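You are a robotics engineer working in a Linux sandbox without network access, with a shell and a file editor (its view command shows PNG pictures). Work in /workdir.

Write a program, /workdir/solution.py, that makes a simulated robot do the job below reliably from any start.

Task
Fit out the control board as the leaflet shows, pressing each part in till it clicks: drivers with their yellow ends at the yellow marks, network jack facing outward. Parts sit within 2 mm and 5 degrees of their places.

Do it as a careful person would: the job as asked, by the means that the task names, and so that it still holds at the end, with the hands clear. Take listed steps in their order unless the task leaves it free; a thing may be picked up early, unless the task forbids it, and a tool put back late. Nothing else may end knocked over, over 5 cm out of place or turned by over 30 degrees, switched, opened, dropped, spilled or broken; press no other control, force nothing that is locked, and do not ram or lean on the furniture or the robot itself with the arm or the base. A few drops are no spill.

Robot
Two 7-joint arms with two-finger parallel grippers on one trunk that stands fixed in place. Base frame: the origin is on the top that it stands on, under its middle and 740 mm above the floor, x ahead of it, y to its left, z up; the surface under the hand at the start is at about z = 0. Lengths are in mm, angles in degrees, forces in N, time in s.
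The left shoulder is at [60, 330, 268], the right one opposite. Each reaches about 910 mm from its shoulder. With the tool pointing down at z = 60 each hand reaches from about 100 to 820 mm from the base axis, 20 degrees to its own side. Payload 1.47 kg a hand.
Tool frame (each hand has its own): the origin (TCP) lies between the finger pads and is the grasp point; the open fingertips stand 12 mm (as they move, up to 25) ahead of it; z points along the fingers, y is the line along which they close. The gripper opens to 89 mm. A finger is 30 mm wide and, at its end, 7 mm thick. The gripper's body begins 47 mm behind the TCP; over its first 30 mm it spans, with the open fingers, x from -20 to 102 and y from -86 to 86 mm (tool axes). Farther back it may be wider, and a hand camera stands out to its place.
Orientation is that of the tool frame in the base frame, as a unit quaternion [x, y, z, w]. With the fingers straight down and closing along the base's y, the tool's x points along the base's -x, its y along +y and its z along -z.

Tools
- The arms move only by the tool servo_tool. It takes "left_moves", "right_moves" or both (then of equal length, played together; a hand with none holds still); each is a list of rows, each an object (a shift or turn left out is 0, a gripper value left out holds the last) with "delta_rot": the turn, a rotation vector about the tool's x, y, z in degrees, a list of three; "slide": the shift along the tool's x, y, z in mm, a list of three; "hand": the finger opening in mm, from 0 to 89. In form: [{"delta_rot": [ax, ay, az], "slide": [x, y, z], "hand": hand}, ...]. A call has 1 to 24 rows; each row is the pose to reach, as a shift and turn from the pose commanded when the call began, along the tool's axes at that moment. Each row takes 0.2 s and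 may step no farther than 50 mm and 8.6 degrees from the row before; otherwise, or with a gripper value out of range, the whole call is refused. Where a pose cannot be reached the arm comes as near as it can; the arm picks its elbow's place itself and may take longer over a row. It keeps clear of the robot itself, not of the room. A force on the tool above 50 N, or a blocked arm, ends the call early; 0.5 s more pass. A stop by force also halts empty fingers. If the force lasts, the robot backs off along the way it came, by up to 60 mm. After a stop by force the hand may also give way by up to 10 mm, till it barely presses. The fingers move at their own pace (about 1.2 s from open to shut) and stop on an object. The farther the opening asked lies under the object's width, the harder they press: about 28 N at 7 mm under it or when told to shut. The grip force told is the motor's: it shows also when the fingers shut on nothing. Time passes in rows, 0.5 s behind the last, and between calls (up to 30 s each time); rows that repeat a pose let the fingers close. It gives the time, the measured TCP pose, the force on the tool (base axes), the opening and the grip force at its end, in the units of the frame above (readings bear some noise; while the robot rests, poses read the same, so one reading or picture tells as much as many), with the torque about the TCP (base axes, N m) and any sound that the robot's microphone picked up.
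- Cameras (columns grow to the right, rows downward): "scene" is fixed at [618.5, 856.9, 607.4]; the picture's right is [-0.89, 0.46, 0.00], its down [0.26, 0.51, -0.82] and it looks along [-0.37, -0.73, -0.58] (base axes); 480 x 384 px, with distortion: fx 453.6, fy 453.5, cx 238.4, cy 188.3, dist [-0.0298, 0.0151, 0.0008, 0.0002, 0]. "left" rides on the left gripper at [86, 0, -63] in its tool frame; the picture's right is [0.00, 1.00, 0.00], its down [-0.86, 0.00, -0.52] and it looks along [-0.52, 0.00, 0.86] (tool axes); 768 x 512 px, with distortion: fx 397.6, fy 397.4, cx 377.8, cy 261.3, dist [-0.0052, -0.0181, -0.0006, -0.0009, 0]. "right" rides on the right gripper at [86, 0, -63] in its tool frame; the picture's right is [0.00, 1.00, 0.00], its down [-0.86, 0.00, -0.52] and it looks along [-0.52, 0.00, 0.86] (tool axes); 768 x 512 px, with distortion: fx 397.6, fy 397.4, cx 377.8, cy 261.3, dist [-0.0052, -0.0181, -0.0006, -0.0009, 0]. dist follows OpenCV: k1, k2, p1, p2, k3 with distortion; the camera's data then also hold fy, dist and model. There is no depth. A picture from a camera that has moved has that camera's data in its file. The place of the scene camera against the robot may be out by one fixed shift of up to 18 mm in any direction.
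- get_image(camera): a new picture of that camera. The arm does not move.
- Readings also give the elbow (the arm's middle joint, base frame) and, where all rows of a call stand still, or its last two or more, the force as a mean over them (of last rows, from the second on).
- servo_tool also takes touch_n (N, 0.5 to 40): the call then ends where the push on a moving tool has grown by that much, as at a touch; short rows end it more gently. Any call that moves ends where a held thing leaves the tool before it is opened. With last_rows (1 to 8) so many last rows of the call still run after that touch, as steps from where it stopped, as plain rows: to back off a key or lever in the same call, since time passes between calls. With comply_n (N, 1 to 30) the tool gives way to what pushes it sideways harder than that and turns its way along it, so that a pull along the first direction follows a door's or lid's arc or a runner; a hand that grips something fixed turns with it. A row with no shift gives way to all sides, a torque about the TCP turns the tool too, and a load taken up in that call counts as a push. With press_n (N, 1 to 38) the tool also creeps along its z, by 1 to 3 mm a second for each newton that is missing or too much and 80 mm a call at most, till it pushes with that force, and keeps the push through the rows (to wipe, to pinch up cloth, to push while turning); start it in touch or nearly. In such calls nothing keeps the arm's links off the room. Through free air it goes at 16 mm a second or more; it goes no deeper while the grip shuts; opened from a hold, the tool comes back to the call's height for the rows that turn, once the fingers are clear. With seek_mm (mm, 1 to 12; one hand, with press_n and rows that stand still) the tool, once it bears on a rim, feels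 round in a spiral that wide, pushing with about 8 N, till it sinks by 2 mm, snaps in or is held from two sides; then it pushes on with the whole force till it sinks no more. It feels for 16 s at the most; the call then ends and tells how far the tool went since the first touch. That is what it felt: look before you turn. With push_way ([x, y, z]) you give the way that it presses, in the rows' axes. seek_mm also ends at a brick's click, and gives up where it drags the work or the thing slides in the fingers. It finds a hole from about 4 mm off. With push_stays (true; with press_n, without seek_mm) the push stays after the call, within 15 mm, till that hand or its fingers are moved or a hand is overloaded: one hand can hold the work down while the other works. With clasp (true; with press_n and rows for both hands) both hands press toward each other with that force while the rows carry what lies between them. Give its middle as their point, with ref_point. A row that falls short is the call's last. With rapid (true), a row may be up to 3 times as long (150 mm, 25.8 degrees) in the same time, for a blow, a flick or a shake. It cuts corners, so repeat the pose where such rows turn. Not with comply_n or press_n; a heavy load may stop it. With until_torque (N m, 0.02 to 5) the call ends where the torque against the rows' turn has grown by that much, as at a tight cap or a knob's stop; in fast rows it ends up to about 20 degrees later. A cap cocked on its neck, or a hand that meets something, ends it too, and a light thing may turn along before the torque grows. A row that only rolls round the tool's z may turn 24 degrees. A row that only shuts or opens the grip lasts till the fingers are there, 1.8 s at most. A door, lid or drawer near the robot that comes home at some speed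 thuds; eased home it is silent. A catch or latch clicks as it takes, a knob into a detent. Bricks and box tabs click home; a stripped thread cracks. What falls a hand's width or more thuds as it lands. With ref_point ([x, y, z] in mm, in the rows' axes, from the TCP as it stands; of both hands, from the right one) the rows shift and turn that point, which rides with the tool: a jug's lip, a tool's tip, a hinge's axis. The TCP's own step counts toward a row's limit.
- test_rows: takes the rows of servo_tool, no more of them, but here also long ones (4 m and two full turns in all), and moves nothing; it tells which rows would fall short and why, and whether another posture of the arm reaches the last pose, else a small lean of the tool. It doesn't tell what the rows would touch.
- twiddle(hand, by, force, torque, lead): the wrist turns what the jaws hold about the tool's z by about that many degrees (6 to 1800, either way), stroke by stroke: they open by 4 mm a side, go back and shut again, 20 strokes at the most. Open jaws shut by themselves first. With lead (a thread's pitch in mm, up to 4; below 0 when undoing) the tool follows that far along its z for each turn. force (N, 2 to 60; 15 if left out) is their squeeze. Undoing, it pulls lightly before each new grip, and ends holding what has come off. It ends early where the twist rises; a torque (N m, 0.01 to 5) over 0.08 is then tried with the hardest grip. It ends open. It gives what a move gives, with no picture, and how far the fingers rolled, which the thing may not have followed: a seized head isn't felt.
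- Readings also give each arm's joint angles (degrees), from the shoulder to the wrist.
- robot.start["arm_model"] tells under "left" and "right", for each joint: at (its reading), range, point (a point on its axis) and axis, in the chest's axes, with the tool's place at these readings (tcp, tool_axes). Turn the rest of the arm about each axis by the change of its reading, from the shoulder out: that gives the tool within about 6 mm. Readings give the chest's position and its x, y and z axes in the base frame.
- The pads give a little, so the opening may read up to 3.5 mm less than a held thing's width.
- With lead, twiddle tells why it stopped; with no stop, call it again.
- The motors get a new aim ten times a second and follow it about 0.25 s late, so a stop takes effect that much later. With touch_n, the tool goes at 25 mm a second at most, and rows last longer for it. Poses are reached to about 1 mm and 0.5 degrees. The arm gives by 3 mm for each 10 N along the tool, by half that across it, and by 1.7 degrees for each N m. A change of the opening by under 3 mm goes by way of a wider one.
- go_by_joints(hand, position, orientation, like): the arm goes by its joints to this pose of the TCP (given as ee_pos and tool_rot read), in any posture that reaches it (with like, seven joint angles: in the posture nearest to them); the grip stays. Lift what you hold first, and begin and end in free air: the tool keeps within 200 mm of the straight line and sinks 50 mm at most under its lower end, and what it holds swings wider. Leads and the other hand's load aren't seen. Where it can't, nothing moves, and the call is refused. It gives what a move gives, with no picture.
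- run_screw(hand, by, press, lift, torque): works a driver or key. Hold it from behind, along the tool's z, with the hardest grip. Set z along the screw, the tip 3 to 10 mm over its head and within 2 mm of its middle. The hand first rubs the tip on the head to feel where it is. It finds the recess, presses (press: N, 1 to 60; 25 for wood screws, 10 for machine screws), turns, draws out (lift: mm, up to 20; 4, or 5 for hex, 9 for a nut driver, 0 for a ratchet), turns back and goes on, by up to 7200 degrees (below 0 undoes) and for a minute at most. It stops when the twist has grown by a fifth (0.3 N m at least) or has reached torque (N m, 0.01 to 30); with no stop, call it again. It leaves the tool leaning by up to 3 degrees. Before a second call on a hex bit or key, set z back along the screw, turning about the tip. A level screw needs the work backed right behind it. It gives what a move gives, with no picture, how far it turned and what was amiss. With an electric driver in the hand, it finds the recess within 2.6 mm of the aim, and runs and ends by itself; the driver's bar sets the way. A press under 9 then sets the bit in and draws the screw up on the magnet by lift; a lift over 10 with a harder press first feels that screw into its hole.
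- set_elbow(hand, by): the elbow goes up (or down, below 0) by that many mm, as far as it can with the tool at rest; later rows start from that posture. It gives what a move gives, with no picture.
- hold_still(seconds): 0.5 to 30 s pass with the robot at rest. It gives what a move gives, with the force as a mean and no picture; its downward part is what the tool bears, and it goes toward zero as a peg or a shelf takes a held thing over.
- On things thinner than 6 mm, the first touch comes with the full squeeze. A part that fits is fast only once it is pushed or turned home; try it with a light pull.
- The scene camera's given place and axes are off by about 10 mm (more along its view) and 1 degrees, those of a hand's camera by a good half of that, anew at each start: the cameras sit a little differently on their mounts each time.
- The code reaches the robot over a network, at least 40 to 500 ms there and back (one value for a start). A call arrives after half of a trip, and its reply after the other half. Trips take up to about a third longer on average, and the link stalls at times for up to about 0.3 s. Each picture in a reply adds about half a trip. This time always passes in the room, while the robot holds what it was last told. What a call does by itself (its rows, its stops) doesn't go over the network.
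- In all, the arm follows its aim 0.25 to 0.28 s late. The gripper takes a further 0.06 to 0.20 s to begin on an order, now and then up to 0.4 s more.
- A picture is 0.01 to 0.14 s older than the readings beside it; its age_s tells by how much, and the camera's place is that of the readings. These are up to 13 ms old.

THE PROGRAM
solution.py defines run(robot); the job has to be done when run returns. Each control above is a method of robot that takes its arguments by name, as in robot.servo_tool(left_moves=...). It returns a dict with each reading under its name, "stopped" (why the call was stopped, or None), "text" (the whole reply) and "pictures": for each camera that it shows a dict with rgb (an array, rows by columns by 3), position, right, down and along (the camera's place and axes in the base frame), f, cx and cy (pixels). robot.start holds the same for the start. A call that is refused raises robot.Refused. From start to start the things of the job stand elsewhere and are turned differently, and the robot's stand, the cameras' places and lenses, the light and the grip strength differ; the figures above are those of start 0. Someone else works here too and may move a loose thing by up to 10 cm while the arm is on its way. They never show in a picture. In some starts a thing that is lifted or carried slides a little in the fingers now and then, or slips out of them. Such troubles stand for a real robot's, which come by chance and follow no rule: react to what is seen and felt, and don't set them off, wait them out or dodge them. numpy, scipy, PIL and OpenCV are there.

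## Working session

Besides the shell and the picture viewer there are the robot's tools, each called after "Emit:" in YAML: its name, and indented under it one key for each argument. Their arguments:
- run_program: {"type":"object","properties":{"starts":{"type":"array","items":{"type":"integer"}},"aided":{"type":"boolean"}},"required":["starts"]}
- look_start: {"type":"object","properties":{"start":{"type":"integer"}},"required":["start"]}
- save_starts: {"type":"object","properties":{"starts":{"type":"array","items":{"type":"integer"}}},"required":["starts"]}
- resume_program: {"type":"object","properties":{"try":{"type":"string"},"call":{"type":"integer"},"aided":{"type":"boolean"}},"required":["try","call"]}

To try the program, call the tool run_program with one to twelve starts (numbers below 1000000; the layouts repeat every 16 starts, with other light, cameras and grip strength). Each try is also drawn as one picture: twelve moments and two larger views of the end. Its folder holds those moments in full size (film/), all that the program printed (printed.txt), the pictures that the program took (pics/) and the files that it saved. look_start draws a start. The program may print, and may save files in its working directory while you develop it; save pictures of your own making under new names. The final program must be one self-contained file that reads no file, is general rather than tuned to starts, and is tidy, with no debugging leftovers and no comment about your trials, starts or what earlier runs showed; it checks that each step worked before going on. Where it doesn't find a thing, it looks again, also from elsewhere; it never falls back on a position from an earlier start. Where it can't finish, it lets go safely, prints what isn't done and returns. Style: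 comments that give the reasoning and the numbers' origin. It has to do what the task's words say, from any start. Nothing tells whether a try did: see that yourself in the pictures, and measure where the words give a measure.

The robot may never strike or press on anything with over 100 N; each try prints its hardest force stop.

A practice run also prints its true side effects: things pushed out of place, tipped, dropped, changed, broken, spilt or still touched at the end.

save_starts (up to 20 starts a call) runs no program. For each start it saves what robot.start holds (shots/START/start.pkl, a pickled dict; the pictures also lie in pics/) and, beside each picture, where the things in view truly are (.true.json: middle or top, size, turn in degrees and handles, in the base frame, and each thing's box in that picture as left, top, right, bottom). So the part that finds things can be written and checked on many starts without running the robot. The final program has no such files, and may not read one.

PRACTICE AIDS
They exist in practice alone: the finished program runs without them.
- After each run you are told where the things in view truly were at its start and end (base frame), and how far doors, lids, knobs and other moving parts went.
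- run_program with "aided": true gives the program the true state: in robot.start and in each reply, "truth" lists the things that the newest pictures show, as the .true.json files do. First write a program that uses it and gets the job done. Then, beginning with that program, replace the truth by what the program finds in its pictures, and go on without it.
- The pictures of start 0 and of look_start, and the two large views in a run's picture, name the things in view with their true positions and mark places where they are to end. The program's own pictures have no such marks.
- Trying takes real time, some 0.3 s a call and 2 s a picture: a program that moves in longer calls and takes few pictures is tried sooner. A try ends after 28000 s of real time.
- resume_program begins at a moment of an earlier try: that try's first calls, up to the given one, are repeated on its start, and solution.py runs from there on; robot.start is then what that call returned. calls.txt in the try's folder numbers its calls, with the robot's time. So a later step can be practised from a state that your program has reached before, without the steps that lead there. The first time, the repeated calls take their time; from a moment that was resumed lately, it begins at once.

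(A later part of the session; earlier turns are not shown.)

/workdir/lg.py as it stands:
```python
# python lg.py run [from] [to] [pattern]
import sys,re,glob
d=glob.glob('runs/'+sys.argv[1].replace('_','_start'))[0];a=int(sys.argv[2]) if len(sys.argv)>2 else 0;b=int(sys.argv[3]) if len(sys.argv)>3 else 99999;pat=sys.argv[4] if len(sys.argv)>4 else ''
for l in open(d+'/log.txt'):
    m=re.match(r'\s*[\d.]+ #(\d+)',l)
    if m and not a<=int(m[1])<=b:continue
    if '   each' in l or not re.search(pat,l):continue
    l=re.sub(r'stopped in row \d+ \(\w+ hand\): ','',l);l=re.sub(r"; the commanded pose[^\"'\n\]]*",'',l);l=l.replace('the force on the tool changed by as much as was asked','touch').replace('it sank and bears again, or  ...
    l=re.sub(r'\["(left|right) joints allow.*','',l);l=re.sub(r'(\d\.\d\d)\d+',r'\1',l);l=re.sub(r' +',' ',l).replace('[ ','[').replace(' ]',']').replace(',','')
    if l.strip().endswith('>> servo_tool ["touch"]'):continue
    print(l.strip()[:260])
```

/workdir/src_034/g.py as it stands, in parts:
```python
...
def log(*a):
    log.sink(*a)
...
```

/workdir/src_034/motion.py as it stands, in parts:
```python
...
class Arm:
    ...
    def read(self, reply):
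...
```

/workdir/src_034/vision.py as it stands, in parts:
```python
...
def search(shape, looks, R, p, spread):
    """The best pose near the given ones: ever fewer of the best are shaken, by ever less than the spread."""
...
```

Emit:
run_program:
  starts: [53,55,62,65,68,69,70,71,72,73,74,75]
  aided: true

```text
start 53: the program ran to its end; ended at 1147 s after 706 calls; force stops 0; side effects: none; picture: runs/034_start53/film.png
truly, at the start (base frame, mm): blue motor driver middle [384.0, 237.0, 11.0], turned -131.0 degrees; blue motor driver middle [275.0, 293.0, 11.0], turned -78.0 degrees; blue motor driver middle [509.0, 241.0, 11.0], turned 113.0 degrees; red motor driver middle [470.0, 176.0, 11.0], turned 158.0 degrees; network module middle [381.0, 97.0, 12.0], turned 16.0 degrees; red fuse middle [277.0, 209.0, 18.0], turned -68.0 degrees; blue fuse middle [218.0, 141.0, 18.0], turned -117.0 degrees; fuse cover middle [351.0, 5.0, 13.0], turned -55.0 degrees; terminal block middle [276.0, 0.0, 11.0], turned 154.0 degrees; terminal block middle [337.0, 105.0, 7.0], turned -51.0 degrees; control board leaflet middle [506.0, -64.0, 133.0], turned -135.0 degrees; fuse rack middle [124.0, 18.0, 7.0], turned -135.0 degrees
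truly, at the end (base frame, mm): blue motor driver middle [298.0, 129.0, 29.0], turned -135.0 degrees; blue motor driver middle [319.0, 151.0, 29.0], turned -135.0 degrees; blue motor driver middle [340.0, 172.0, 29.0], turned -135.0 degrees; red motor driver middle [276.0, 108.0, 29.0], turned -135.0 degrees; network module middle [270.0, 173.0, 29.0], turned -135.0 degrees; red fuse middle [311.0, 217.0, 28.0], turned 45.0 degrees; blue fuse middle [297.0, 203.0, 29.0], turned 45.0 degrees; fuse cover middle [304.0, 209.0, 29.0], turned -135.0 degrees; terminal block middle [235.0, 148.0, 28.0], turned -135.0 degrees; terminal block middle [214.0, 127.0, 28.0], turned -136.0 degrees; control board leaflet middle [506.0, -64.0, 133.0], turned -135.0 degrees

start 55: the program ran to its end; ended at 1259 s after 718 calls; force stops 0; side effects: none; picture: runs/034_start55/film.png
truly, at the start (base frame, mm): blue motor driver middle [420.0, 440.0, 11.0], turned 69.0 degrees; blue motor driver middle [304.0, 319.0, 11.0], turned -146.0 degrees; blue motor driver middle [482.0, 314.0, 11.0], turned -100.0 degrees; red motor driver middle [452.0, 275.0, 11.0], turned -129.0 degrees; network module middle [245.0, 405.0, 12.0], turned 13.0 degrees; red fuse middle [287.0, 147.0, 18.0], turned -17.0 degrees; blue fuse middle [370.0, 181.0, 18.0], turned -114.0 degrees; fuse cover middle [188.0, -103.0, 13.0], turned 129.0 degrees; terminal block middle [241.0, 1.0, 11.0], turned -5.0 degrees; terminal block middle [122.0, 166.0, 11.0], turned -135.0 degrees; control board leaflet middle [520.0, -37.0, 133.0], turned -138.0 degrees; fuse rack middle [124.0, 18.0, 7.0], turned -135.0 degrees
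truly, at the end (base frame, mm): blue motor driver middle [298.0, 129.0, 29.0], turned -135.0 degrees; blue motor driver middle [319.0, 151.0, 29.0], turned -135.0 degrees; blue motor driver middle [340.0, 172.0, 29.0], turned -135.0 degrees; red motor driver middle [276.0, 108.0, 29.0], turned -135.0 degrees; network module middle [270.0, 173.0, 29.0], turned -135.0 degrees; red fuse middle [311.0, 216.0, 28.0], turned -135.0 degrees; blue fuse middle [297.0, 202.0, 28.0], turned -135.0 degrees; fuse cover middle [304.0, 209.0, 29.0], turned -135.0 degrees; terminal block middle [235.0, 148.0, 28.0], turned -135.0 degrees; terminal block middle [214.0, 127.0, 28.0], turned -135.0 degrees; control board leaflet middle [520.0, -37.0, 133.0], turned -138.0 degrees

start 62: the program ran to its end; ended at 970 s after 614 calls; force stops 0; side effects: none; picture: runs/034_start62/film.png
truly, at the start (base frame, mm): blue motor driver middle [522.0, 440.0, 11.0], turned 9.0 degrees; blue motor driver middle [470.0, 325.0, 11.0], turned -66.0 degrees; blue motor driver middle [535.0, 334.0, 11.0], turned -147.0 degrees; red motor driver middle [558.0, 256.0, 11.0], turned -121.0 degrees; network module middle [472.0, 494.0, 12.0], turned 68.0 degrees; red fuse middle [191.0, 32.0, 2.0], turned 85.0 degrees; blue fuse middle [484.0, 168.0, 2.0], turned -174.0 degrees; fuse cover middle [108.0, 217.0, 13.0], turned 9.0 degrees; terminal block middle [428.0, 101.0, 11.0], turned 102.0 degrees; terminal block middle [293.0, 324.0, 11.0], turned 107.0 degrees; control board leaflet middle [537.0, -40.0, 133.0], turned -137.0 degrees; fuse rack middle [176.0, 108.0, 7.0], turned -112.0 degrees
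truly, at the end (base frame, mm): blue motor driver middle [368.0, 200.0, 29.0], turned -135.0 degrees; blue motor driver middle [411.0, 243.0, 29.0], turned -135.0 degrees; blue motor driver middle [390.0, 221.0, 29.0], turned -135.0 degrees; red motor driver middle [347.0, 179.0, 29.0], turned -135.0 degrees; network module middle [341.0, 243.0, 29.0], turned -135.0 degrees; red fuse middle [382.0, 287.0, 29.0], turned 45.0 degrees; blue fuse middle [368.0, 273.0, 28.0], turned -135.0 degrees; fuse cover middle [375.0, 280.0, 29.0], turned 45.0 degrees; terminal block middle [284.0, 198.0, 28.0], turned -136.0 degrees; terminal block middle [305.0, 219.0, 28.0], turned -135.0 degrees; control board leaflet middle [537.0, -40.0, 133.0], turned -137.0 degrees

start 65: the program ran to its end; ended at 1051 s after 647 calls; force stops 0; side effects: none; picture: runs/034_start65/film.png
truly, at the start (base frame, mm): blue motor driver middle [452.0, 512.0, 11.0], turned 69.0 degrees; blue motor driver middle [414.0, 321.0, 11.0], turned 98.0 degrees; blue motor driver middle [578.0, 197.0, 11.0], turned -42.0 degrees; red motor driver middle [506.0, 330.0, 11.0], turned -149.0 degrees; network module middle [454.0, 113.0, 12.0], turned 101.0 degrees; red fuse middle [402.0, 60.0, 2.0], turned 98.0 degrees; blue fuse middle [407.0, 151.0, 2.0], turned -60.0 degrees; fuse cover middle [293.0, -48.0, 13.0], turned -28.0 degrees; terminal block middle [221.0, 350.0, 11.0], turned -6.0 degrees; terminal block middle [528.0, 217.0, 11.0], turned -162.0 degrees; control board leaflet middle [572.0, 1.0, 133.0], turned -135.0 degrees; fuse rack middle [194.0, 88.0, 7.0], turned -135.0 degrees
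truly, at the end (base frame, mm): blue motor driver middle [390.0, 221.0, 29.0], turned -135.0 degrees; blue motor driver middle [411.0, 243.0, 29.0], turned -136.0 degrees; blue motor driver middle [368.0, 200.0, 29.0], turned -135.0 degrees; red motor driver middle [347.0, 179.0, 29.0], turned -135.0 degrees; network module middle [341.0, 243.0, 29.0], turned -135.0 degrees; red fuse middle [382.0, 287.0, 28.0], turned 45.0 degrees; blue fuse middle [368.0, 272.0, 29.0], turned -136.0 degrees; fuse cover middle [375.0, 280.0, 29.0], turned -135.0 degrees; terminal block middle [284.0, 198.0, 28.0], turned -135.0 degrees; terminal block middle [305.0, 219.0, 28.0], turned -135.0 degrees

start 68: the program ran to its end; ended at 1135 s after 619 calls; force stops 0; side effects: none; picture: runs/034_start68/film.png
truly, at the start (base frame, mm): blue motor driver middle [572.0, 487.0, 11.0], turned 150.0 degrees; blue motor driver middle [327.0, 434.0, 11.0], turned 174.0 degrees; blue motor driver middle [584.0, 366.0, 11.0], turned 38.0 degrees; red motor driver middle [293.0, 371.0, 11.0], turned -127.0 degrees; network module middle [392.0, 147.0, 12.0], turned 16.0 degrees; red fuse middle [192.0, 283.0, 2.0], turned 74.0 degrees; blue fuse middle [90.0, 60.0, 2.0], turned -64.0 degrees; fuse cover middle [510.0, 259.0, 13.0], turned 81.0 degrees; terminal block middle [278.0, 128.0, 8.0], turned 46.0 degrees; terminal block middle [359.0, 90.0, 11.0], turned 104.0 degrees; control board leaflet middle [554.0, -2.0, 133.0], turned -134.0 degrees; fuse rack middle [240.0, 76.0, 7.0], turned -128.0 degrees
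truly, at the end (base frame, mm): blue motor driver middle [411.0, 243.0, 29.0], turned -136.0 degrees; blue motor driver middle [368.0, 200.0, 29.0], turned -135.0 degrees; blue motor driver middle [390.0, 221.0, 29.0], turned -135.0 degrees; red motor driver middle [347.0, 179.0, 29.0], turned -135.0 degrees; network module middle [341.0, 243.0, 30.0], turned -135.0 degrees; red fuse middle [382.0, 287.0, 28.0], turned 45.0 degrees; blue fuse middle [368.0, 273.0, 28.0], turned -135.0 degrees; fuse cover middle [375.0, 280.0, 29.0], turned -135.0 degrees; terminal block middle [305.0, 219.0, 28.0], turned -134.0 degrees; terminal block middle [284.0, 198.0, 28.0], turned -135.0 degrees; control board leaflet middle [554.0, -2.0, 133.0], turned -134.0 degrees

start 69: the program ran to its end; ended at 1313 s after 702 calls; force stops 0; side effects: none; picture: runs/034_start69/film.png
truly, at the start (base frame, mm): blue motor driver middle [384.0, 237.0, 11.0], turned -131.0 degrees; blue motor driver middle [275.0, 293.0, 11.0], turned -78.0 degrees; blue motor driver middle [509.0, 241.0, 11.0], turned 113.0 degrees; red motor driver middle [470.0, 176.0, 11.0], turned 158.0 degrees; network module middle [381.0, 97.0, 12.0], turned 16.0 degrees; red fuse middle [277.0, 209.0, 18.0], turned -68.0 degrees; blue fuse middle [218.0, 141.0, 18.0], turned -117.0 degrees; fuse cover middle [351.0, 5.0, 13.0], turned -55.0 degrees; terminal block middle [276.0, 0.0, 11.0], turned 154.0 degrees; terminal block middle [337.0, 105.0, 7.0], turned -51.0 degrees; control board leaflet middle [506.0, -64.0, 133.0], turned -135.0 degrees
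truly, at the end (base frame, mm): blue motor driver middle [340.0, 172.0, 29.0], turned -135.0 degrees; blue motor driver middle [298.0, 129.0, 29.0], turned -135.0 degrees; blue motor driver middle [319.0, 151.0, 29.0], turned -135.0 degrees; red motor driver middle [276.0, 108.0, 29.0], turned -135.0 degrees; network module middle [270.0, 173.0, 29.0], turned -135.0 degrees; blue fuse middle [297.0, 202.0, 28.0], turned -137.0 degrees; fuse cover middle [304.0, 209.0, 29.0], turned -135.0 degrees; terminal block middle [214.0, 127.0, 28.0], turned -135.0 degrees; terminal block middle [235.0, 148.0, 28.0], turned -135.0 degrees; control board leaflet middle [506.0, -64.0, 133.0], turned -135.0 degrees

start 70: the program ran to its end; ended at 1368 s after 732 calls; force stops 0; side effects: none; picture: runs/034_start70/film.png
truly, at the start (base frame, mm): blue motor driver middle [522.0, 299.0, 11.0], turned 112.0 degrees; blue motor driver middle [521.0, 153.0, 11.0], turned -120.0 degrees; blue motor driver middle [554.0, 221.0, 11.0], turned 51.0 degrees; red motor driver middle [474.0, 204.0, 11.0], turned -90.0 degrees; network module middle [297.0, 73.0, 12.0], turned 51.0 degrees; red fuse middle [331.0, 320.0, 2.0], turned 163.0 degrees; blue fuse middle [363.0, 298.0, 18.0], turned -47.0 degrees; fuse cover middle [396.0, 104.0, 13.0], turned -118.0 degrees; terminal block middle [259.0, 322.0, 11.0], turned -16.0 degrees; terminal block middle [246.0, 270.0, 11.0], turned 84.0 degrees; control board leaflet middle [583.0, -2.0, 133.0], turned -136.0 degrees; fuse rack middle [194.0, 88.0, 7.0], turned -135.0 degrees
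truly, at the end (base frame, mm): blue motor driver middle [390.0, 221.0, 29.0], turned -135.0 degrees; blue motor driver middle [411.0, 243.0, 29.0], turned -135.0 degrees; blue motor driver middle [368.0, 200.0, 29.0], turned -135.0 degrees; red motor driver middle [347.0, 179.0, 29.0], turned -135.0 degrees; network module middle [341.0, 243.0, 30.0], turned -135.0 degrees; red fuse middle [382.0, 287.0, 29.0], turned 45.0 degrees; blue fuse middle [368.0, 273.0, 28.0], turned -135.0 degrees; fuse cover middle [375.0, 280.0, 29.0], turned 45.0 degrees; terminal block middle [284.0, 198.0, 28.0], turned -135.0 degrees; terminal block middle [305.0, 219.0, 28.0], turned -135.0 degrees

start 71: the program ran to its end; ended at 1344 s after 851 calls; force stops 0; side effects: none; picture: runs/034_start71/film.png
truly, at the start (base frame, mm): blue motor driver middle [420.0, 440.0, 11.0], turned 69.0 degrees; blue motor driver middle [304.0, 319.0, 11.0], turned -146.0 degrees; blue motor driver middle [482.0, 314.0, 11.0], turned -100.0 degrees; red motor driver middle [452.0, 275.0, 11.0], turned -129.0 degrees; network module middle [245.0, 405.0, 12.0], turned 13.0 degrees; red fuse middle [287.0, 147.0, 18.0], turned -17.0 degrees; blue fuse middle [370.0, 181.0, 18.0], turned -114.0 degrees; fuse cover middle [188.0, -103.0, 13.0], turned 129.0 degrees; terminal block middle [241.0, 1.0, 11.0], turned -5.0 degrees; terminal block middle [122.0, 166.0, 11.0], turned -135.0 degrees; control board leaflet middle [520.0, -37.0, 133.0], turned -138.0 degrees; fuse rack middle [124.0, 18.0, 7.0], turned -135.0 degrees
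truly, at the end (base frame, mm): blue motor driver middle [340.0, 172.0, 29.0], turned -135.0 degrees; blue motor driver middle [319.0, 151.0, 29.0], turned -135.0 degrees; network module middle [247.0, 116.0, 27.0], turned -163.0 degrees; red fuse middle [340.0, 209.0, 18.0], turned -18.0 degrees; fuse cover middle [188.0, -103.0, 13.0], turned 129.0 degrees; terminal block middle [241.0, 1.0, 11.0], turned -5.0 degrees; terminal block middle [122.0, 166.0, 11.0], turned -135.0 degrees; control board leaflet middle [520.0, -37.0, 133.0], turned -138.0 degrees
Not fitted: network module, blue fuse, red fuse, fuse cover, terminal block, terminal block (no network module is to be found)

start 72: the program ran to its end; ended at 928 s after 598 calls; force stops 0; side effects: none; picture: runs/034_start72/film.png
truly, at the start (base frame, mm): blue motor driver middle [453.0, 488.0, 11.0], turned -58.0 degrees; blue motor driver middle [354.0, 363.0, 11.0], turned -99.0 degrees; blue motor driver middle [683.0, 360.0, 11.0], turned -7.0 degrees; red motor driver middle [579.0, 259.0, 11.0], turned 51.0 degrees; network module middle [479.0, 239.0, 12.0], turned -66.0 degrees; red fuse middle [472.0, 340.0, 2.0], turned -120.0 degrees; fuse cover middle [209.0, 190.0, 13.0], turned -59.0 degrees; terminal block middle [321.0, 315.0, 11.0], turned 177.0 degrees; terminal block middle [338.0, 14.0, 11.0], turned -31.0 degrees; control board leaflet middle [565.0, 4.0, 133.0], turned -134.0 degrees; fuse rack middle [194.0, 88.0, 7.0], turned -135.0 degrees
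truly, at the end (base frame, mm): blue motor driver middle [368.0, 200.0, 29.0], turned -135.0 degrees; blue motor driver middle [390.0, 221.0, 29.0], turned -135.0 degrees; blue motor driver middle [411.0, 243.0, 29.0], turned -135.0 degrees; red motor driver middle [347.0, 179.0, 29.0], turned -135.0 degrees; network module middle [341.0, 243.0, 29.0], turned -135.0 degrees; red fuse middle [382.0, 287.0, 28.0], turned -135.0 degrees; blue fuse middle [368.0, 272.0, 29.0], turned 45.0 degrees; fuse cover middle [375.0, 280.0, 29.0], turned -135.0 degrees; terminal block middle [305.0, 219.0, 28.0], turned -135.0 degrees; terminal block middle [284.0, 198.0, 28.0], turned -135.0 degrees

start 73: the program ran to its end; ended at 1384 s after 799 calls; force stops 0; side effects: none; picture: runs/034_start73/film.png
truly, at the start (base frame, mm): blue motor driver middle [442.0, 426.0, 11.0], turned -10.0 degrees; blue motor driver middle [514.0, 322.0, 11.0], turned -42.0 degrees; blue motor driver middle [341.0, 401.0, 11.0], turned -39.0 degrees; red motor driver middle [422.0, 377.0, 11.0], turned 86.0 degrees; network module middle [385.0, 436.0, 12.0], turned -63.0 degrees; red fuse middle [451.0, 129.0, 2.0], turned 9.0 degrees; blue fuse middle [415.0, 210.0, 18.0], turned -172.0 degrees; fuse cover middle [398.0, 96.0, 13.0], turned 48.0 degrees; control board leaflet middle [585.0, 21.0, 133.0], turned -136.0 degrees; fuse rack middle [194.0, 88.0, 7.0], turned -135.0 degrees
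truly, at the end (base frame, mm): blue motor driver middle [368.0, 200.0, 29.0], turned -135.0 degrees; blue motor driver middle [390.0, 221.0, 29.0], turned -135.0 degrees; blue motor driver middle [411.0, 243.0, 29.0], turned -135.0 degrees; red motor driver middle [347.0, 179.0, 29.0], turned -135.0 degrees; network module middle [341.0, 243.0, 29.0], turned -135.0 degrees; red fuse middle [382.0, 287.0, 28.0], turned 45.0 degrees; blue fuse middle [368.0, 273.0, 28.0], turned 45.0 degrees; fuse cover middle [375.0, 280.0, 29.0], turned 45.0 degrees; terminal block middle [305.0, 219.0, 28.0], turned -135.0 degrees; terminal block middle [284.0, 198.0, 28.0], turned -135.0 degrees

start 74: the program ran to its end; ended at 921 s after 623 calls; force stops 0; side effects: none; picture: runs/034_start74/film.png
truly, at the start (base frame, mm): blue motor driver middle [660.0, 323.0, 11.0], turned -11.0 degrees; blue motor driver middle [515.0, 193.0, 11.0], turned -87.0 degrees; blue motor driver middle [638.0, 237.0, 11.0], turned 128.0 degrees; red motor driver middle [529.0, 351.0, 11.0], turned 139.0 degrees; network module middle [527.0, 252.0, 12.0], turned -127.0 degrees; red fuse middle [234.0, 159.0, 9.0], turned -105.0 degrees; blue fuse middle [331.0, 108.0, 8.0], turned 118.0 degrees; fuse cover middle [293.0, 323.0, 13.0], turned 172.0 degrees; terminal block middle [133.0, 237.0, 11.0], turned 43.0 degrees; terminal block middle [422.0, 66.0, 11.0], turned 134.0 degrees; control board leaflet middle [516.0, -42.0, 133.0], turned -139.0 degrees; fuse rack middle [194.0, 88.0, 7.0], turned -135.0 degrees
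truly, at the end (base frame, mm): blue motor driver middle [411.0, 243.0, 29.0], turned -135.0 degrees; blue motor driver middle [390.0, 221.0, 29.0], turned -135.0 degrees; blue motor driver middle [368.0, 200.0, 29.0], turned -135.0 degrees; red motor driver middle [347.0, 179.0, 29.0], turned -135.0 degrees; network module middle [341.0, 244.0, 29.0], turned -135.0 degrees; red fuse middle [382.0, 287.0, 28.0], turned -135.0 degrees; blue fuse middle [368.0, 273.0, 28.0], turned -135.0 degrees; fuse cover middle [375.0, 280.0, 29.0], turned -135.0 degrees; terminal block middle [284.0, 198.0, 28.0], turned -135.0 degrees; terminal block middle [305.0, 219.0, 28.0], turned -135.0 degrees; control board leaflet middle [516.0, -42.0, 133.0], turned -139.0 degrees

start 75: the program ran to its end; ended at 381 s after 192 calls; force stops 0; side effects: none; picture: runs/034_start75/film.png
truly, at the start (base frame, mm): blue motor driver middle [402.0, 186.0, 11.0], turned 3.0 degrees; blue motor driver middle [315.0, 334.0, 11.0], turned 19.0 degrees; blue motor driver middle [419.0, 269.0, 11.0], turned 132.0 degrees; red motor driver middle [334.0, 85.0, 11.0], turned -89.0 degrees; network module middle [373.0, 123.0, 12.0], turned -55.0 degrees; red fuse middle [15.0, 159.0, 2.0], turned -179.0 degrees; blue fuse middle [168.0, -113.0, 2.0], turned 107.0 degrees; fuse cover middle [244.0, -79.0, 13.0], turned -82.0 degrees; terminal block middle [212.0, -38.0, 11.0], turned -134.0 degrees; terminal block middle [176.0, 207.0, 11.0], turned 106.0 degrees; control board leaflet middle [510.0, 31.0, 133.0], turned -134.0 degrees; fuse rack middle [124.0, 18.0, 7.0], turned -135.0 degrees
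truly, at the end (base frame, mm): blue motor driver middle [319.0, 151.0, 29.0], turned -135.0 degrees; blue motor driver middle [24.0, 261.0, 8.0], turned -19.0 degrees; blue motor driver middle [340.0, 172.0, 29.0], turned -135.0 degrees; red motor driver middle [334.0, 85.0, 11.0], turned -89.0 degrees; network module middle [373.0, 123.0, 12.0], turned -55.0 degrees; red fuse middle [15.0, 159.0, 2.0], turned -179.0 degrees; blue fuse middle [168.0, -113.0, 2.0], turned 107.0 degrees; fuse cover middle [244.0, -79.0, 13.0], turned -82.0 degrees; terminal block middle [212.0, -38.0, 11.0], turned -134.0 degrees; terminal block middle [176.0, 207.0, 11.0], turned 106.0 degrees; control board leaflet middle [510.0, 31.0, 133.0], turned -134.0 degrees
Not fitted: blue driver, red driver, network module, blue fuse, red fuse, fuse cover, terminal block, terminal block (the blue driver cannot be taken hold of)
```

```bash
cd /workdir; for s in 53 55 62 65 68 69 70 71 72 73 74 75; do f=runs/034_start$s/log.txt; echo "$s drops $(grep -c 'STRESS drop' $f) level $(grep -c ' level ' $f) trouble $(grep -c TROUBLE $f) $(grep END $f | cut -d' ' -f3-)"; done; grep -h TROUBLE runs/034_start*/log.txt | sed 's/.*TROUBLE//' | sed 's/;.*//' | sed -E 's/(blue|red) (driver|fuse)|network module|fuse cover|terminal block/X/; s/row [0-9]+//' | cut -c1-110 | sort | uniq -c | sort -rn | head -20
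```

```text
53 drops 6 level 2 trouble 7 END cpu 159 mem 244
55 drops 10 level 2 trouble 13 END cpu 157 mem 241
62 drops 4 level 1 trouble 5 #614 END cpu 104 mem 243
65 drops 4 level 3 trouble 8 END cpu 117 mem 241
68 drops 4 level 2 trouble 4 END cpu 113 mem 238
69 drops 6 level 2 trouble 9 END cpu 133 mem 243
70 drops 7 level 2 trouble 7 END cpu 130 mem 242
71 drops 3 level 1 trouble 18 END cpu 174 mem 244
72 drops 4 level 3 trouble 7 #598 END cpu 114 mem 249
73 drops 9 level 2 trouble 11 END cpu 163 mem 245
74 drops 6 level 1 trouble 6 #623 END cpu 102 mem 254
75 drops 1 level 1 trouble 15 #192 END cpu 78 mem 241
     65  the X slipped out
     14  the X cannot be taken hold of
     14  no X is to be found
      5  the fingers missed the X
      3  the left hand did not arrive: stopped (left hand): the held thing left the tool
      2  the right hand did not arrive: stopped (right hand): the held thing left the tool
      2  the X is no longer where it was
      1  the right hand did not arrive: stopped in  (right hand): the force on the tool changed by as much as was aske
      1  the left hand did not arrive: stopped in  (left hand): the force on the tool changed by as much as was asked
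      1  the left hand did not arrive: it fell short
      1  the X leaves no room for the other hand
      1  the X does not click in
```

```bash
cd /workdir && python lg.py 034_69 0 9999 'red fuse' | tail -12 | cut -c1-200; echo ----; python lg.py 034_71 0 9999 'network|TROUBLE' | tail -50 | cut -c1-190
```

```text
68.8 #35 identify [277.44 211.15 24.38] red fuse [277.4 210. 8.8] [-68. -0.6 0.1] score 365 area 332 support 0.68
68.8 #35 TRUE found red fuse [277.0 209.0 18.0] off 1.2 tilt 3/1 yaw -68/-68
84.5 #43 plan red fuse (9.6 'r c3.7 w4.7 a76 b6.4 lev3.4 sp3 tilt25 tcp[0. -3.8 39.3] q[62. 49. 0. 73. 16. 78. -146.] [-14. 8. 0.]' 'r c5.8 w4.7 a76 b6.4 lev3.4 sp3 tilt25 tcp[0. -3.8 39.3] q[73. 46. 
84.5 #43 shift red fuse r c1.3 w4.7 a93 b7.7 lev3.3 sp5 tilt1 tcp[0. -12.4 36.3] q[69. 33. 0. 102. -1. 45. 48.] [-14. 8. 0.] r c0.0 w4.7 a93 b7.7 lev3.3 sp5 tilt0 tcp[0. -12.4 36.3] q[63. -10. 0. 166.
91.4 #45 confirm red fuse [0.16 -0.61 0.06 -1.66 0.11 -1.31] off 0.43 score 132 area 99 support 0.86
606.3 #314 identify [197.45 -60.93 8.86] red fuse [206.5 -70.1 1.7] [144.8 88.1 -0.] score 675 area 582 support 0.79
606.3 #314 TRUE found red fuse [199.0 -65.0 2.0] off 0.5 tilt 88/88 yaw -35/145
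847.7 #446 ===== red fuse (-68 -28 2.9)
847.7 #446 plan red fuse (7.9 'l c2.7 w18.4 a14 b3.0 lev0.1 sp5 tilt0 tcp[-24.2 0. -3.7] q[70. 15. 0. 137. 0. 28. -146.] ' 'r c2.7 w4.7 a128 b6.5 lev0.0 sp3 tilt0 tcp[0. 3.5 37.4] q[65. 37. 0. 95. -0.
861.6 #450 confirm red fuse [-0.17 -0.16 -0.13 0.33 0.67 0.07] off 0.25 score 324 area 297 support 1.00
937.5 #499 confirm red fuse [0.05 0.37 -0.02 -0.59 0.46 0.47] off 0.46 score 123 area 99 support 0.61
939.9 #501 confirm red fuse [-0.27 0.1 0.18 -0.93 0.99 0.36] off 0.40 score 150 area 128 support 0.73
----
570.7 #377 ===== network module (-8 -26 2.4)
579.8 #383 identify [250.87 117.5 25.23] network module [258. 119.1 32.] [-163. -72.7 179.5] score 275 area 903 support 0.56
579.8 #383 TRUE REJECTED network module [247.0 116.0 27.0] off 4.5 tilt 100/0 yaw -163/0
623.2 #408 TROUBLE no network module is to be found
623.2 #408 ===== network module (-8 -26 2.4)
635.4 #416 identify [246.2 116.11 25.76] network module [258.6 119.3 29.2] [-161.7 -79.9 178.7] score 353 area 1052 support 0.88
635.4 #416 TRUE REJECTED network module [247.0 116.0 27.0] off 1.5 tilt 100/0 yaw -163/0
657.9 #431 TROUBLE no network module is to be found
657.9 #431 ===== network module (-8 -26 2.4)
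698.3 #458 identify [251.21 118.41 25.14] network module [258.5 119.3 29.] [-163. -79.6 179.9] score 291 area 1032 support 0.84
698.3 #458 TRUE REJECTED network module [247.0 116.0 27.0] off 5.2 tilt 100/0 yaw -163/0
718.7 #472 TROUBLE no network module is to be found
718.7 #472 ===== network module (-8 -26 2.4)
739.7 #487 identify [242.48 115.95 25.83] network module [257.4 117.4 22.8] [107.5 0.2 -110.6] score 256 area 933 support 0.54
739.7 #487 TRUE REJECTED network module [247.0 116.0 27.0] off 4.7 tilt 100/0 yaw -163/0
774.9 #508 identify [246.16 115.97 25.97] network module [258.7 118.9 28.8] [-163.8 -80.1 -179.3] score 366 area 1053 support 0.83
774.9 #508 TRUE REJECTED network module [247.0 116.0 27.0] off 1.3 tilt 100/0 yaw -163/0
822.8 #535 TROUBLE no network module is to be found
822.8 #535 ===== network module (-8 -26 2.4)
847.6 #551 identify [246.8 118.29 24.69] network module [258.1 118.9 28.5] [-162.3 -79.5 179.2] score 354 area 955 support 0.84
847.6 #551 TRUE REJECTED network module [247.0 116.0 27.0] off 3.3 tilt 100/0 yaw -163/0
878.4 #568 TROUBLE no network module is to be found
878.4 #568 ===== network module (-8 -26 2.4)
891.4 #575 identify [250.84 118.57 25.37] network module [258.8 119.2 31.5] [-160. -73.3 177.1] score 263 area 1041 support 0.68
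891.4 #575 TRUE REJECTED network module [247.0 116.0 27.0] off 4.9 tilt 100/0 yaw -163/0
945.8 #612 TROUBLE no network module is to be found
945.8 #612 ===== network module (-8 -26 2.4)
968.1 #628 identify [252.06 118.18 24.94] network module [258.9 119.1 30.5] [-164.3 -74.3 -178.9] score 249 area 956 support 0.70
968.1 #628 TRUE REJECTED network module [247.0 116.0 27.0] off 5.9 tilt 100/0 yaw -163/0
1022.1 #661 TROUBLE no network module is to be found
1022.1 #661 ===== network module (-8 -26 2.4)
1037.4 #669 identify [246.07 115.98 25.85] network module [258.4 119. 28.7] [-163.2 -80.1 -180.] score 362 area 1052 support 0.84
1037.4 #669 TRUE REJECTED network module [247.0 116.0 27.0] off 1.5 tilt 100/0 yaw -163/0
1096.9 #704 TROUBLE no network module is to be found
1096.9 #704 ===== network module (-8 -26 2.4)
1106.8 #710 identify [251.51 118.29 25.11] network module [258.5 119.4 28.8] [-162.4 -79.6 179.3] score 300 area 1033 support 0.84
1106.8 #710 TRUE REJECTED network module [247.0 116.0 27.0] off 5.4 tilt 100/0 yaw -163/0
1142.5 #730 TROUBLE no network module is to be found
1142.5 #730 ===== network module (-8 -26 2.4)
1169.6 #748 identify [246.31 114.97 25.85] network module [258.3 117. 23.1] [107.7 -0.2 -110.8] score 274 area 929 support 0.60
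1169.6 #748 TRUE REJECTED network module [247.0 116.0 27.0] off 1.7 tilt 100/0 yaw -163/0
1225.8 #784 TROUBLE no network module is to be found
1225.8 #784 ===== network module (-8 -26 2.4)
1247.7 #796 identify [250.61 118.68 25.17] network module [258.2 119.2 28.8] [-161.4 -79.6 178.3] score 286 area 1035 support 0.78
1247.7 #796 TRUE REJECTED network module [247.0 116.0 27.0] off 4.8 tilt 100/0 yaw -163/0
1269.0 #810 TROUBLE no network module is to be found
1269.0 #810 ===== network module (-8 -26 2.4)
1299.0 #829 identify [245.92 116.12 25.81] network module [258.4 119.2 29.1] [-163.5 -80.2 -179.6] score 352 area 1054 support 0.84
1299.0 #829 TRUE REJECTED network module [247.0 116.0 27.0] off 1.6 tilt 100/0 yaw -163/0
1340.5 #850 TROUBLE no network module is to be found
```

```bash
cd /workdir && cat > idstat.py <<'EOF'
import glob,re,numpy as np
rows=[]
for f in sorted(glob.glob('runs/03[124]_*/log.txt')+glob.glob('runs/025_*/log.txt')):
    L=open(f).read().split('\n')
    for i,l in enumerate(L):
        m=re.search(r'identify \[.*?\] (\w+ \w+) \[(.*?)\] \[.*?\] score (-?\d+) area (\d+) support ([\d.]+)',l)
        if not m:continue
        t=next((x for x in L[i+1:i+4] if 'TRUE' in x),None)
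        if not t:continue
        n=re.search(r'TRUE (found|REJECTED) (.*?) \[(.*?)\] off ([\d.]+)',t)
        if not n:continue
        rows.append((f[5:16],m[1],int(m[3])/max(int(m[4]),1),int(m[4]),float(m[5]),n[1],n[2].replace('motor ',''),float(n[4])))
print(len(rows),sum(r[5]=='found' for r in rows))
print('accepted but wrong:');[print(' ',r) for r in rows if r[5]=='found' and (r[1]!=r[6] or r[7]>3)]
print('rejected with support>0.55:');[print(' ',r[:2],'%.2f'%r[2],r[3:]) for r in rows if r[5]!='found' and r[4]>0.55 and r[0]!='034_start71']
EOF
python idstat.py | cut -c1-150
```

```text
735 656
accepted but wrong:
  ('031_start48', 'blue fuse', 0.8622950819672132, 305, 0.67, 'found', 'blue fuse', 6.6)
  ('031_start48', 'blue fuse', 0.7514450867052023, 346, 0.63, 'found', 'blue fuse', 7.0)
  ('031_start51', 'blue driver', 0.5904255319148937, 564, 0.53, 'found', 'blue driver', 11.3)
  ('031_start51', 'blue driver', 0.49101796407185627, 668, 0.56, 'found', 'red driver', 0.4)
  ('031_start54', 'red driver', 0.7971014492753623, 69, 0.88, 'found', 'blue driver', 50.8)
  ('032_start54', 'blue fuse', 0.4919093851132686, 309, 0.47, 'found', 'fuse rack', 51.1)
  ('032_start54', 'blue fuse', 1.0, 193, 0.6, 'found', 'fuse rack', 55.2)
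  ('032_start54', 'blue fuse', 0.432967032967033, 455, 0.43, 'found', 'fuse rack', 64.5)
  ('032_start54', 'blue fuse', 0.45565749235474007, 327, 0.45, 'found', 'fuse rack', 55.7)
  ('032_start54', 'blue fuse', 0.45751633986928103, 306, 0.42, 'found', 'fuse rack', 52.0)
  ('032_start54', 'blue fuse', 0.5036319612590799, 413, 0.61, 'found', 'fuse cover', 47.4)
  ('032_start62', 'blue fuse', 0.430622009569378, 418, 0.43, 'found', 'blue fuse', 12.0)
  ('032_start62', 'blue fuse', 0.5739644970414202, 338, 0.47, 'found', 'fuse rack', 65.2)
  ('032_start62', 'blue fuse', 0.5224215246636771, 446, 0.46, 'found', 'blue fuse', 17.0)
  ('032_start62', 'blue fuse', 0.4473684210526316, 456, 0.42, 'found', 'blue fuse', 11.4)
  ('032_start62', 'blue fuse', 0.46304347826086956, 460, 0.43, 'found', 'blue fuse', 10.9)
  ('032_start62', 'blue fuse', 0.49184149184149184, 429, 0.54, 'found', 'blue fuse', 17.5)
  ('034_start72', 'blue fuse', 0.8076923076923077, 208, 0.65, 'found', 'blue fuse', 5.9)
  ('034_start75', 'blue driver', 0.5336927223719676, 742, 0.57, 'found', 'blue driver', 9.2)
rejected with support>0.55:
  ('031_start53', 'blue driver') 0.08 (83, 1.0, 'REJECTED', 'blue driver', 61.1)
  ('031_start55', 'fuse cover') 0.24 (2712, 0.88, 'REJECTED', 'fuse cover', 8.1)
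  ('031_start55', 'fuse cover') 0.36 (2455, 0.69, 'REJECTED', 'fuse cover', 3.2)
  ('032_start54', 'network module') 0.33 (1035, 0.56, 'REJECTED', 'network module', 6.8)
  ('032_start54', 'network module') 0.32 (995, 0.7, 'REJECTED', 'network module', 8.8)
  ('032_start54', 'network module') 0.38 (993, 0.71, 'REJECTED', 'network module', 7.9)
  ('032_start54', 'blue driver') 1.15 (116, 0.63, 'REJECTED', 'fuse rack', 53.8)
  ('032_start54', 'network module') 0.32 (933, 0.7, 'REJECTED', 'network module', 7.4)
  ('032_start62', 'blue driver') 1.33 (105, 0.71, 'REJECTED', 'fuse rack', 52.0)
  ('032_start62', 'blue fuse') 0.38 (462, 0.57, 'REJECTED', 'blue fuse', 8.3)
  ('034_start68', 'blue fuse') 0.39 (594, 0.69, 'REJECTED', 'red fuse', 7.3)
  ('034_start72', 'terminal block') 0.75 (16, 0.71, 'REJECTED', 'red fuse', 3.7)
  ('034_start74', 'blue fuse') 0.24 (575, 0.75, 'REJECTED', 'blue fuse', 9.4)
```

```bash
cd /workdir && python lg.py 034_75 0 9999 | sed -n '/STRESS/,$p' | head -40 | cut -c1-230
```

```text
101.9 #48 STRESS drop blue driver [58.91 -59.78 62.54]
103.6 #49 TROUBLE the blue driver slipped out
103.6 #49 ===== blue driver (-57 24 2.4)
108.7 #53 nothing at [198.52 148.89 9.]
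115.8 #57 identify [416.02 264.06 8.98] blue driver [418.9 268.7 0.1] [132.4 0. 0.] score 876 area 716 support 0.84
115.8 #57 TRUE found blue motor driver [419.0 269.0 11.0] off 0.3 tilt 0/0 yaw 132/132
115.8 #57 plan blue driver (2.0 'l c0.8 w14.0 a131 b10.3 lev0.0 sp5 tilt0 tcp[0. -8.7 35.9] q[9. 4. 0. 150. 0. 26. 51.] ' 'l c1.3 w14.0 a131 b10.3 lev0.0 sp5 tilt0 tcp[0. -8.7 35.9] q[29. -9. 0. 161. 0. 28. 164.] ')
120.6 #59 confirm blue driver [-0.07 -0.32 -0.16 -0.6 0.16 -0.43] off 0.17 score 345 area 226 support 0.88
126.9 #62 closed left 13.9 14.0 [0.33 0. 0.4] [0. -0.2 -0.2]
133.5 #65 TRUE in hand [-58.14 -11.12 61.53] tilt 0/0 yaw -55/-135
133.5 #66 refit [0.08 0.19 0.12 0.1 0.13 -0.02] 211 242 0.75
140.6 #70 entry 6.0 [0.31 0.16 7.69 -0.06 0.03 -0.07] [0.1 -0.7 -1.1]
143.3 #71 >> servo_tool ['the left tool went since the first touch: [-0.5 0.0 -4.7]' 'heard: snap' 'sank']
143.3 #71 pressed [-0.09 -0.14 0.19 -0.12 0.18 -0.22] [-0.1 0.2 0.4] True
146.9 #74 confirm blue driver [0.13 -0.16 0.79 -1.1 -0.44 -0.1] off 0.46 score 305 area 222 support 0.83
146.9 #74 ===== blue driver (-27 24 2.4)
153.5 #78 identify [402.2 187.06 10.18] blue driver [401.9 186.1 -0.] [3.9 -0. -0.] score 893 area 696 support 0.85
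153.5 #78 TRUE found blue motor driver [402.0 186.0 11.0] off 0.2 tilt 0/0 yaw 3/4
153.5 #78 plan blue driver (4.2 'l c1.3 w14.1 a39 b6.0 lev0.5 sp5 tilt0 tcp[7.7 2.6 40.4] q[22. 4. 0. 148. 0. 27. 26.] ' 'l c3.0 w14.1 a39 b6.0 lev0.5 sp5 tilt0 tcp[7.7 2.6 40.4] q[36. -9. 0. 160. -0. 29. -99.] ')
158.2 #80 confirm blue driver [-0.39 0.09 -0.12 0.21 0.18 -0.23] off 0.24 score 552 area 417 support 0.91
174.1 #90 closed left 14.5 14.1 [0.66 -0. 0.18] [-0.5 0.7 0.5]
180.8 #93 TRUE in hand [-29.66 -0.28 44.9] tilt 0/0 yaw -135/-135
180.8 #94 refit [-0.04 0.04 0.08 0.12 -0.09 -0.09] 286 326 0.44
200.0 #107 entry 6.0 [0.5 0.4 7.99 -0.43 0.23 -0.02] [-0.1 0. -0.3]
202.8 #108 >> servo_tool ['the left tool went since the first touch: [-0.5 -0.6 -4.7]' 'heard: snap' 'sank']
202.8 #108 pressed [-0.4 -0.8 -0.31 1.07 -0.39 0.13] [1.3 0.3 -0.2] True
205.8 #110 level l c0.9 w0.0 a68 b0.0 lev0.0 sp0 tilt0 tcp[0. 0. 46.9] q[35. -11. 0. 160. 0. 31. 110.]
229.5 #122 confirm blue driver [0. 0.41 0.61 0.31 0.44 0.18] off 0.10 score 531 area 428 support 0.79
229.5 #122 ===== blue driver (3 24 2.4)
237.8 #126 identify [168.21 -110.18 8.83] blue fuse [170.5 -121.6 1.9] [106.8 88. 0.] score 708 area 577 support 0.95
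237.8 #126 TRUE found blue fuse [168.0 -113.0 2.0] off 0.5 tilt 88/88 yaw 107/107
237.8 #126 survey 391 136
250.5 #133 identify [28.03 250.83 8.85] blue driver [13.1 265. 8.2] [-18.7 -86.8 -180.] score 631 area 687 support 0.73
250.5 #133 TRUE found blue motor driver [24.0 261.0 8.0] off 0.9 tilt 93/93 yaw -19/-19
261.7 #138 identify [337.99 88.78 8.98] red driver [334.4 85.1 0.] [-89.2 0. -0.] score 866 area 707 support 0.82
261.7 #138 TRUE found red motor driver [334.0 85.0 11.0] off 0.4 tilt 0/0 yaw -89/-89
261.7 #138 plan blue driver None
261.7 #138 TROUBLE the blue driver cannot be taken hold of
261.7 #138 ===== blue driver (3 24 2.4)
271.1 #142 identify [28.7 251.07 8.74] blue driver [13.5 265.1 8.2] [-19.6 -86.8 -180.] score 654 area 696 support 0.68
```

```bash
cd /workdir && grep -n "TRUE found red motor driver" -B3 -A14 runs/031_start51/log.txt | grep -A16 -B2 "blue driver.*area 668" | cut -c1-210 | head -40; sed -n '/^def rate/,/^def search(/p' src/vision.py
```

```text
90- 319.4 #184 ===== blue driver (3, 24, 2.4)
91- 321.4 #186 nothing at [301.26 306.97   9.  ]
92- 333.0 #191 identify [557.33 293.86   9.08] blue driver [560.6 287.2   0.1] [-12.6   0.   -0. ] score 328 area 668 support 0.56
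93: 333.0 #191   TRUE found red motor driver [561.0, 287.0, 11.0] off 0.4 tilt 0/0 yaw -13/-13
94- 333.0 #191 plan blue driver (3.2, 'l c0.8 w14.0 a131 b10.2 lev0.0 sp5 tilt0 tcp[ 0.  -8.7 35.9] q[  6.  23.   0. 121.   0.  36. -97.] ', 'l c2.4 w14.0 a131 b10.2 lev0.0 sp3 tilt0 tcp[ 0.  -8.7 35.9] q[ 22. 
95- 340.7 #193 confirm blue driver [ 0.01  0.27  0.19 -0.37  0.4  -0.39] off 0.40 score 205 area 224 support 0.78
96- 340.7 #193 confirm blue driver [ 0.01  0.27  0.19 -0.37  0.4  -0.39] off 0.40 score 205 area 224 support 0.78
97- 348.1 #198 closed left 14.4 14.0 [0.18 0.   0.06] [0.4 0.4 0.3]
98- 356.4 #201 STRESS drop blue driver [-67.24  43.66  45.54]
99- 357.8 #202 TROUBLE the blue driver slipped out
100- 357.8 #202 ===== blue driver (3, 24, 2.4)
101- 362.3 #206 nothing at [432.33 236.12  24.6 ]
102- 367.4 #210 identify [330.62 215.31  24.46] blue driver [315.6 210.   24.4] [-177.5   87.1  171.8] score 830 area 740 support 0.53
103- 367.4 #210   TRUE found blue motor driver [326.0, 212.0, 23.0] off 0.9 tilt 93/93 yaw -169/-177
104- 367.4 #210 plan blue driver (6.7, 'l c1.7 w20.4 a25 b5.1 lev4.8 sp5 tilt0 tcp[-25.7   0.   -4.6] q[ 26. -15.   0. 167.  -1.  28.  37.] ', 'r c2.8 w14.0 a88 b8.7 lev0.3 sp3 tilt0 tcp[  0.  -10.2  37.7] q[ 6
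105- 373.8 #212 confirm blue driver [-0.29 -0.1   0.03  0.05  0.83 -0.17] off 0.24 score 419 area 313 support 0.72
106- 385.0 #220 closed left 20.5 20.4 [ 0.25 -0.    0.15] [-0.3 -0.4  0.4]
107- 387.8 #223 refused [344.2 389.2  96.4] [-113.1  -63.8  174.9] [ -59.   50.   -1.  -44.   25.   55. -199.]
--
def rate(shape, looks, R, p):
    """The score and the area in view, both in mm2, of the shape with each of the axes R and middles p.

    The score counts the area whose colour the shape explains better than what lies behind it, and the edges that
    run along lines of the photo.
    """
    directions, open_to = sight_lines(shape)
    (patches, normals, material), (middles, halves) = shape.skin, shape.edges
    # Many poses at once get an even share of the samples: 80000 in all, but 150 each at least.
    share = min(1.0, max(80000 / len(R), 150) / open_to.shape[1])
    chosen = np.flatnonzero(np.arange(open_to.shape[1]) * 0.618034 % 1 < share)
    points = np.float32(np.vstack([patches, middles]) - shape.middle)
    score, seen = np.zeros(len(R)), np.zeros(len(R))
    for look in looks:
        photo = look.photo
        eye = np.einsum('nij,ni->nj', R, photo.pose.p - p)
        n, k = np.nonzero(open_to[(eye @ directions.T).argmax(1)][:, chosen])
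        world = (points[chosen] @ np.float32(R).transpose(0, 2, 1))[n, k] + p[n]
        k, pixels = chosen[k], photo.project(world)
        x, y = np.clip(pixels + 0.5, 0, photo.last).astype(int).T
        sight = eye[n] - points[k]
        far = np.sqrt(np.einsum('ij,ij->i', sight, sight))
        shows = photo.inside(pixels) & (look.depth[y, x] > far - 2)

        i = np.flatnonzero(shows & (k < len(patches)))
        area = np.maximum(np.einsum('ij,ij->i', sight[i], normals[k[i]]), 0) / far[i]
        fit = photo.fits(as_seen(material[k[i]], (R[:, 2] @ unit(normals).T)[n[i], k[i]]), (y[i], x[i]))
        score += np.bincount(n[i], area * (fit - look.fit[y[i], x[i]]), len(R))
        seen += np.bincount(n[i], area, len(R))

        # An edge counts as a strip a third of a step wide; the 0.3 makes an edge with no line under it a loss.
        i = np.flatnonzero(shows & (k >= len(patches)))
        half = np.einsum('nij,nj->ni', R[n[i]], halves[k[i] - len(patches)])
        dx, dy = (photo.project(world[i] + half) - pixels[i]).T
        lines, length = photo.lines[y[i], x[i]], np.hypot(dx, dy) + 1e-6
        along = (lines[:, 0] * (dx * dx - dy * dy) + lines[:, 1] * 2 * dx * dy) / length ** 2
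        score += np.bincount(n[i], shape.step / 3 * 2 * length * far[i] / photo.lens[0] * (along - 0.3), len(R))
    return score / share, seen / share


def search(shape, looks, R, p, spread):
```

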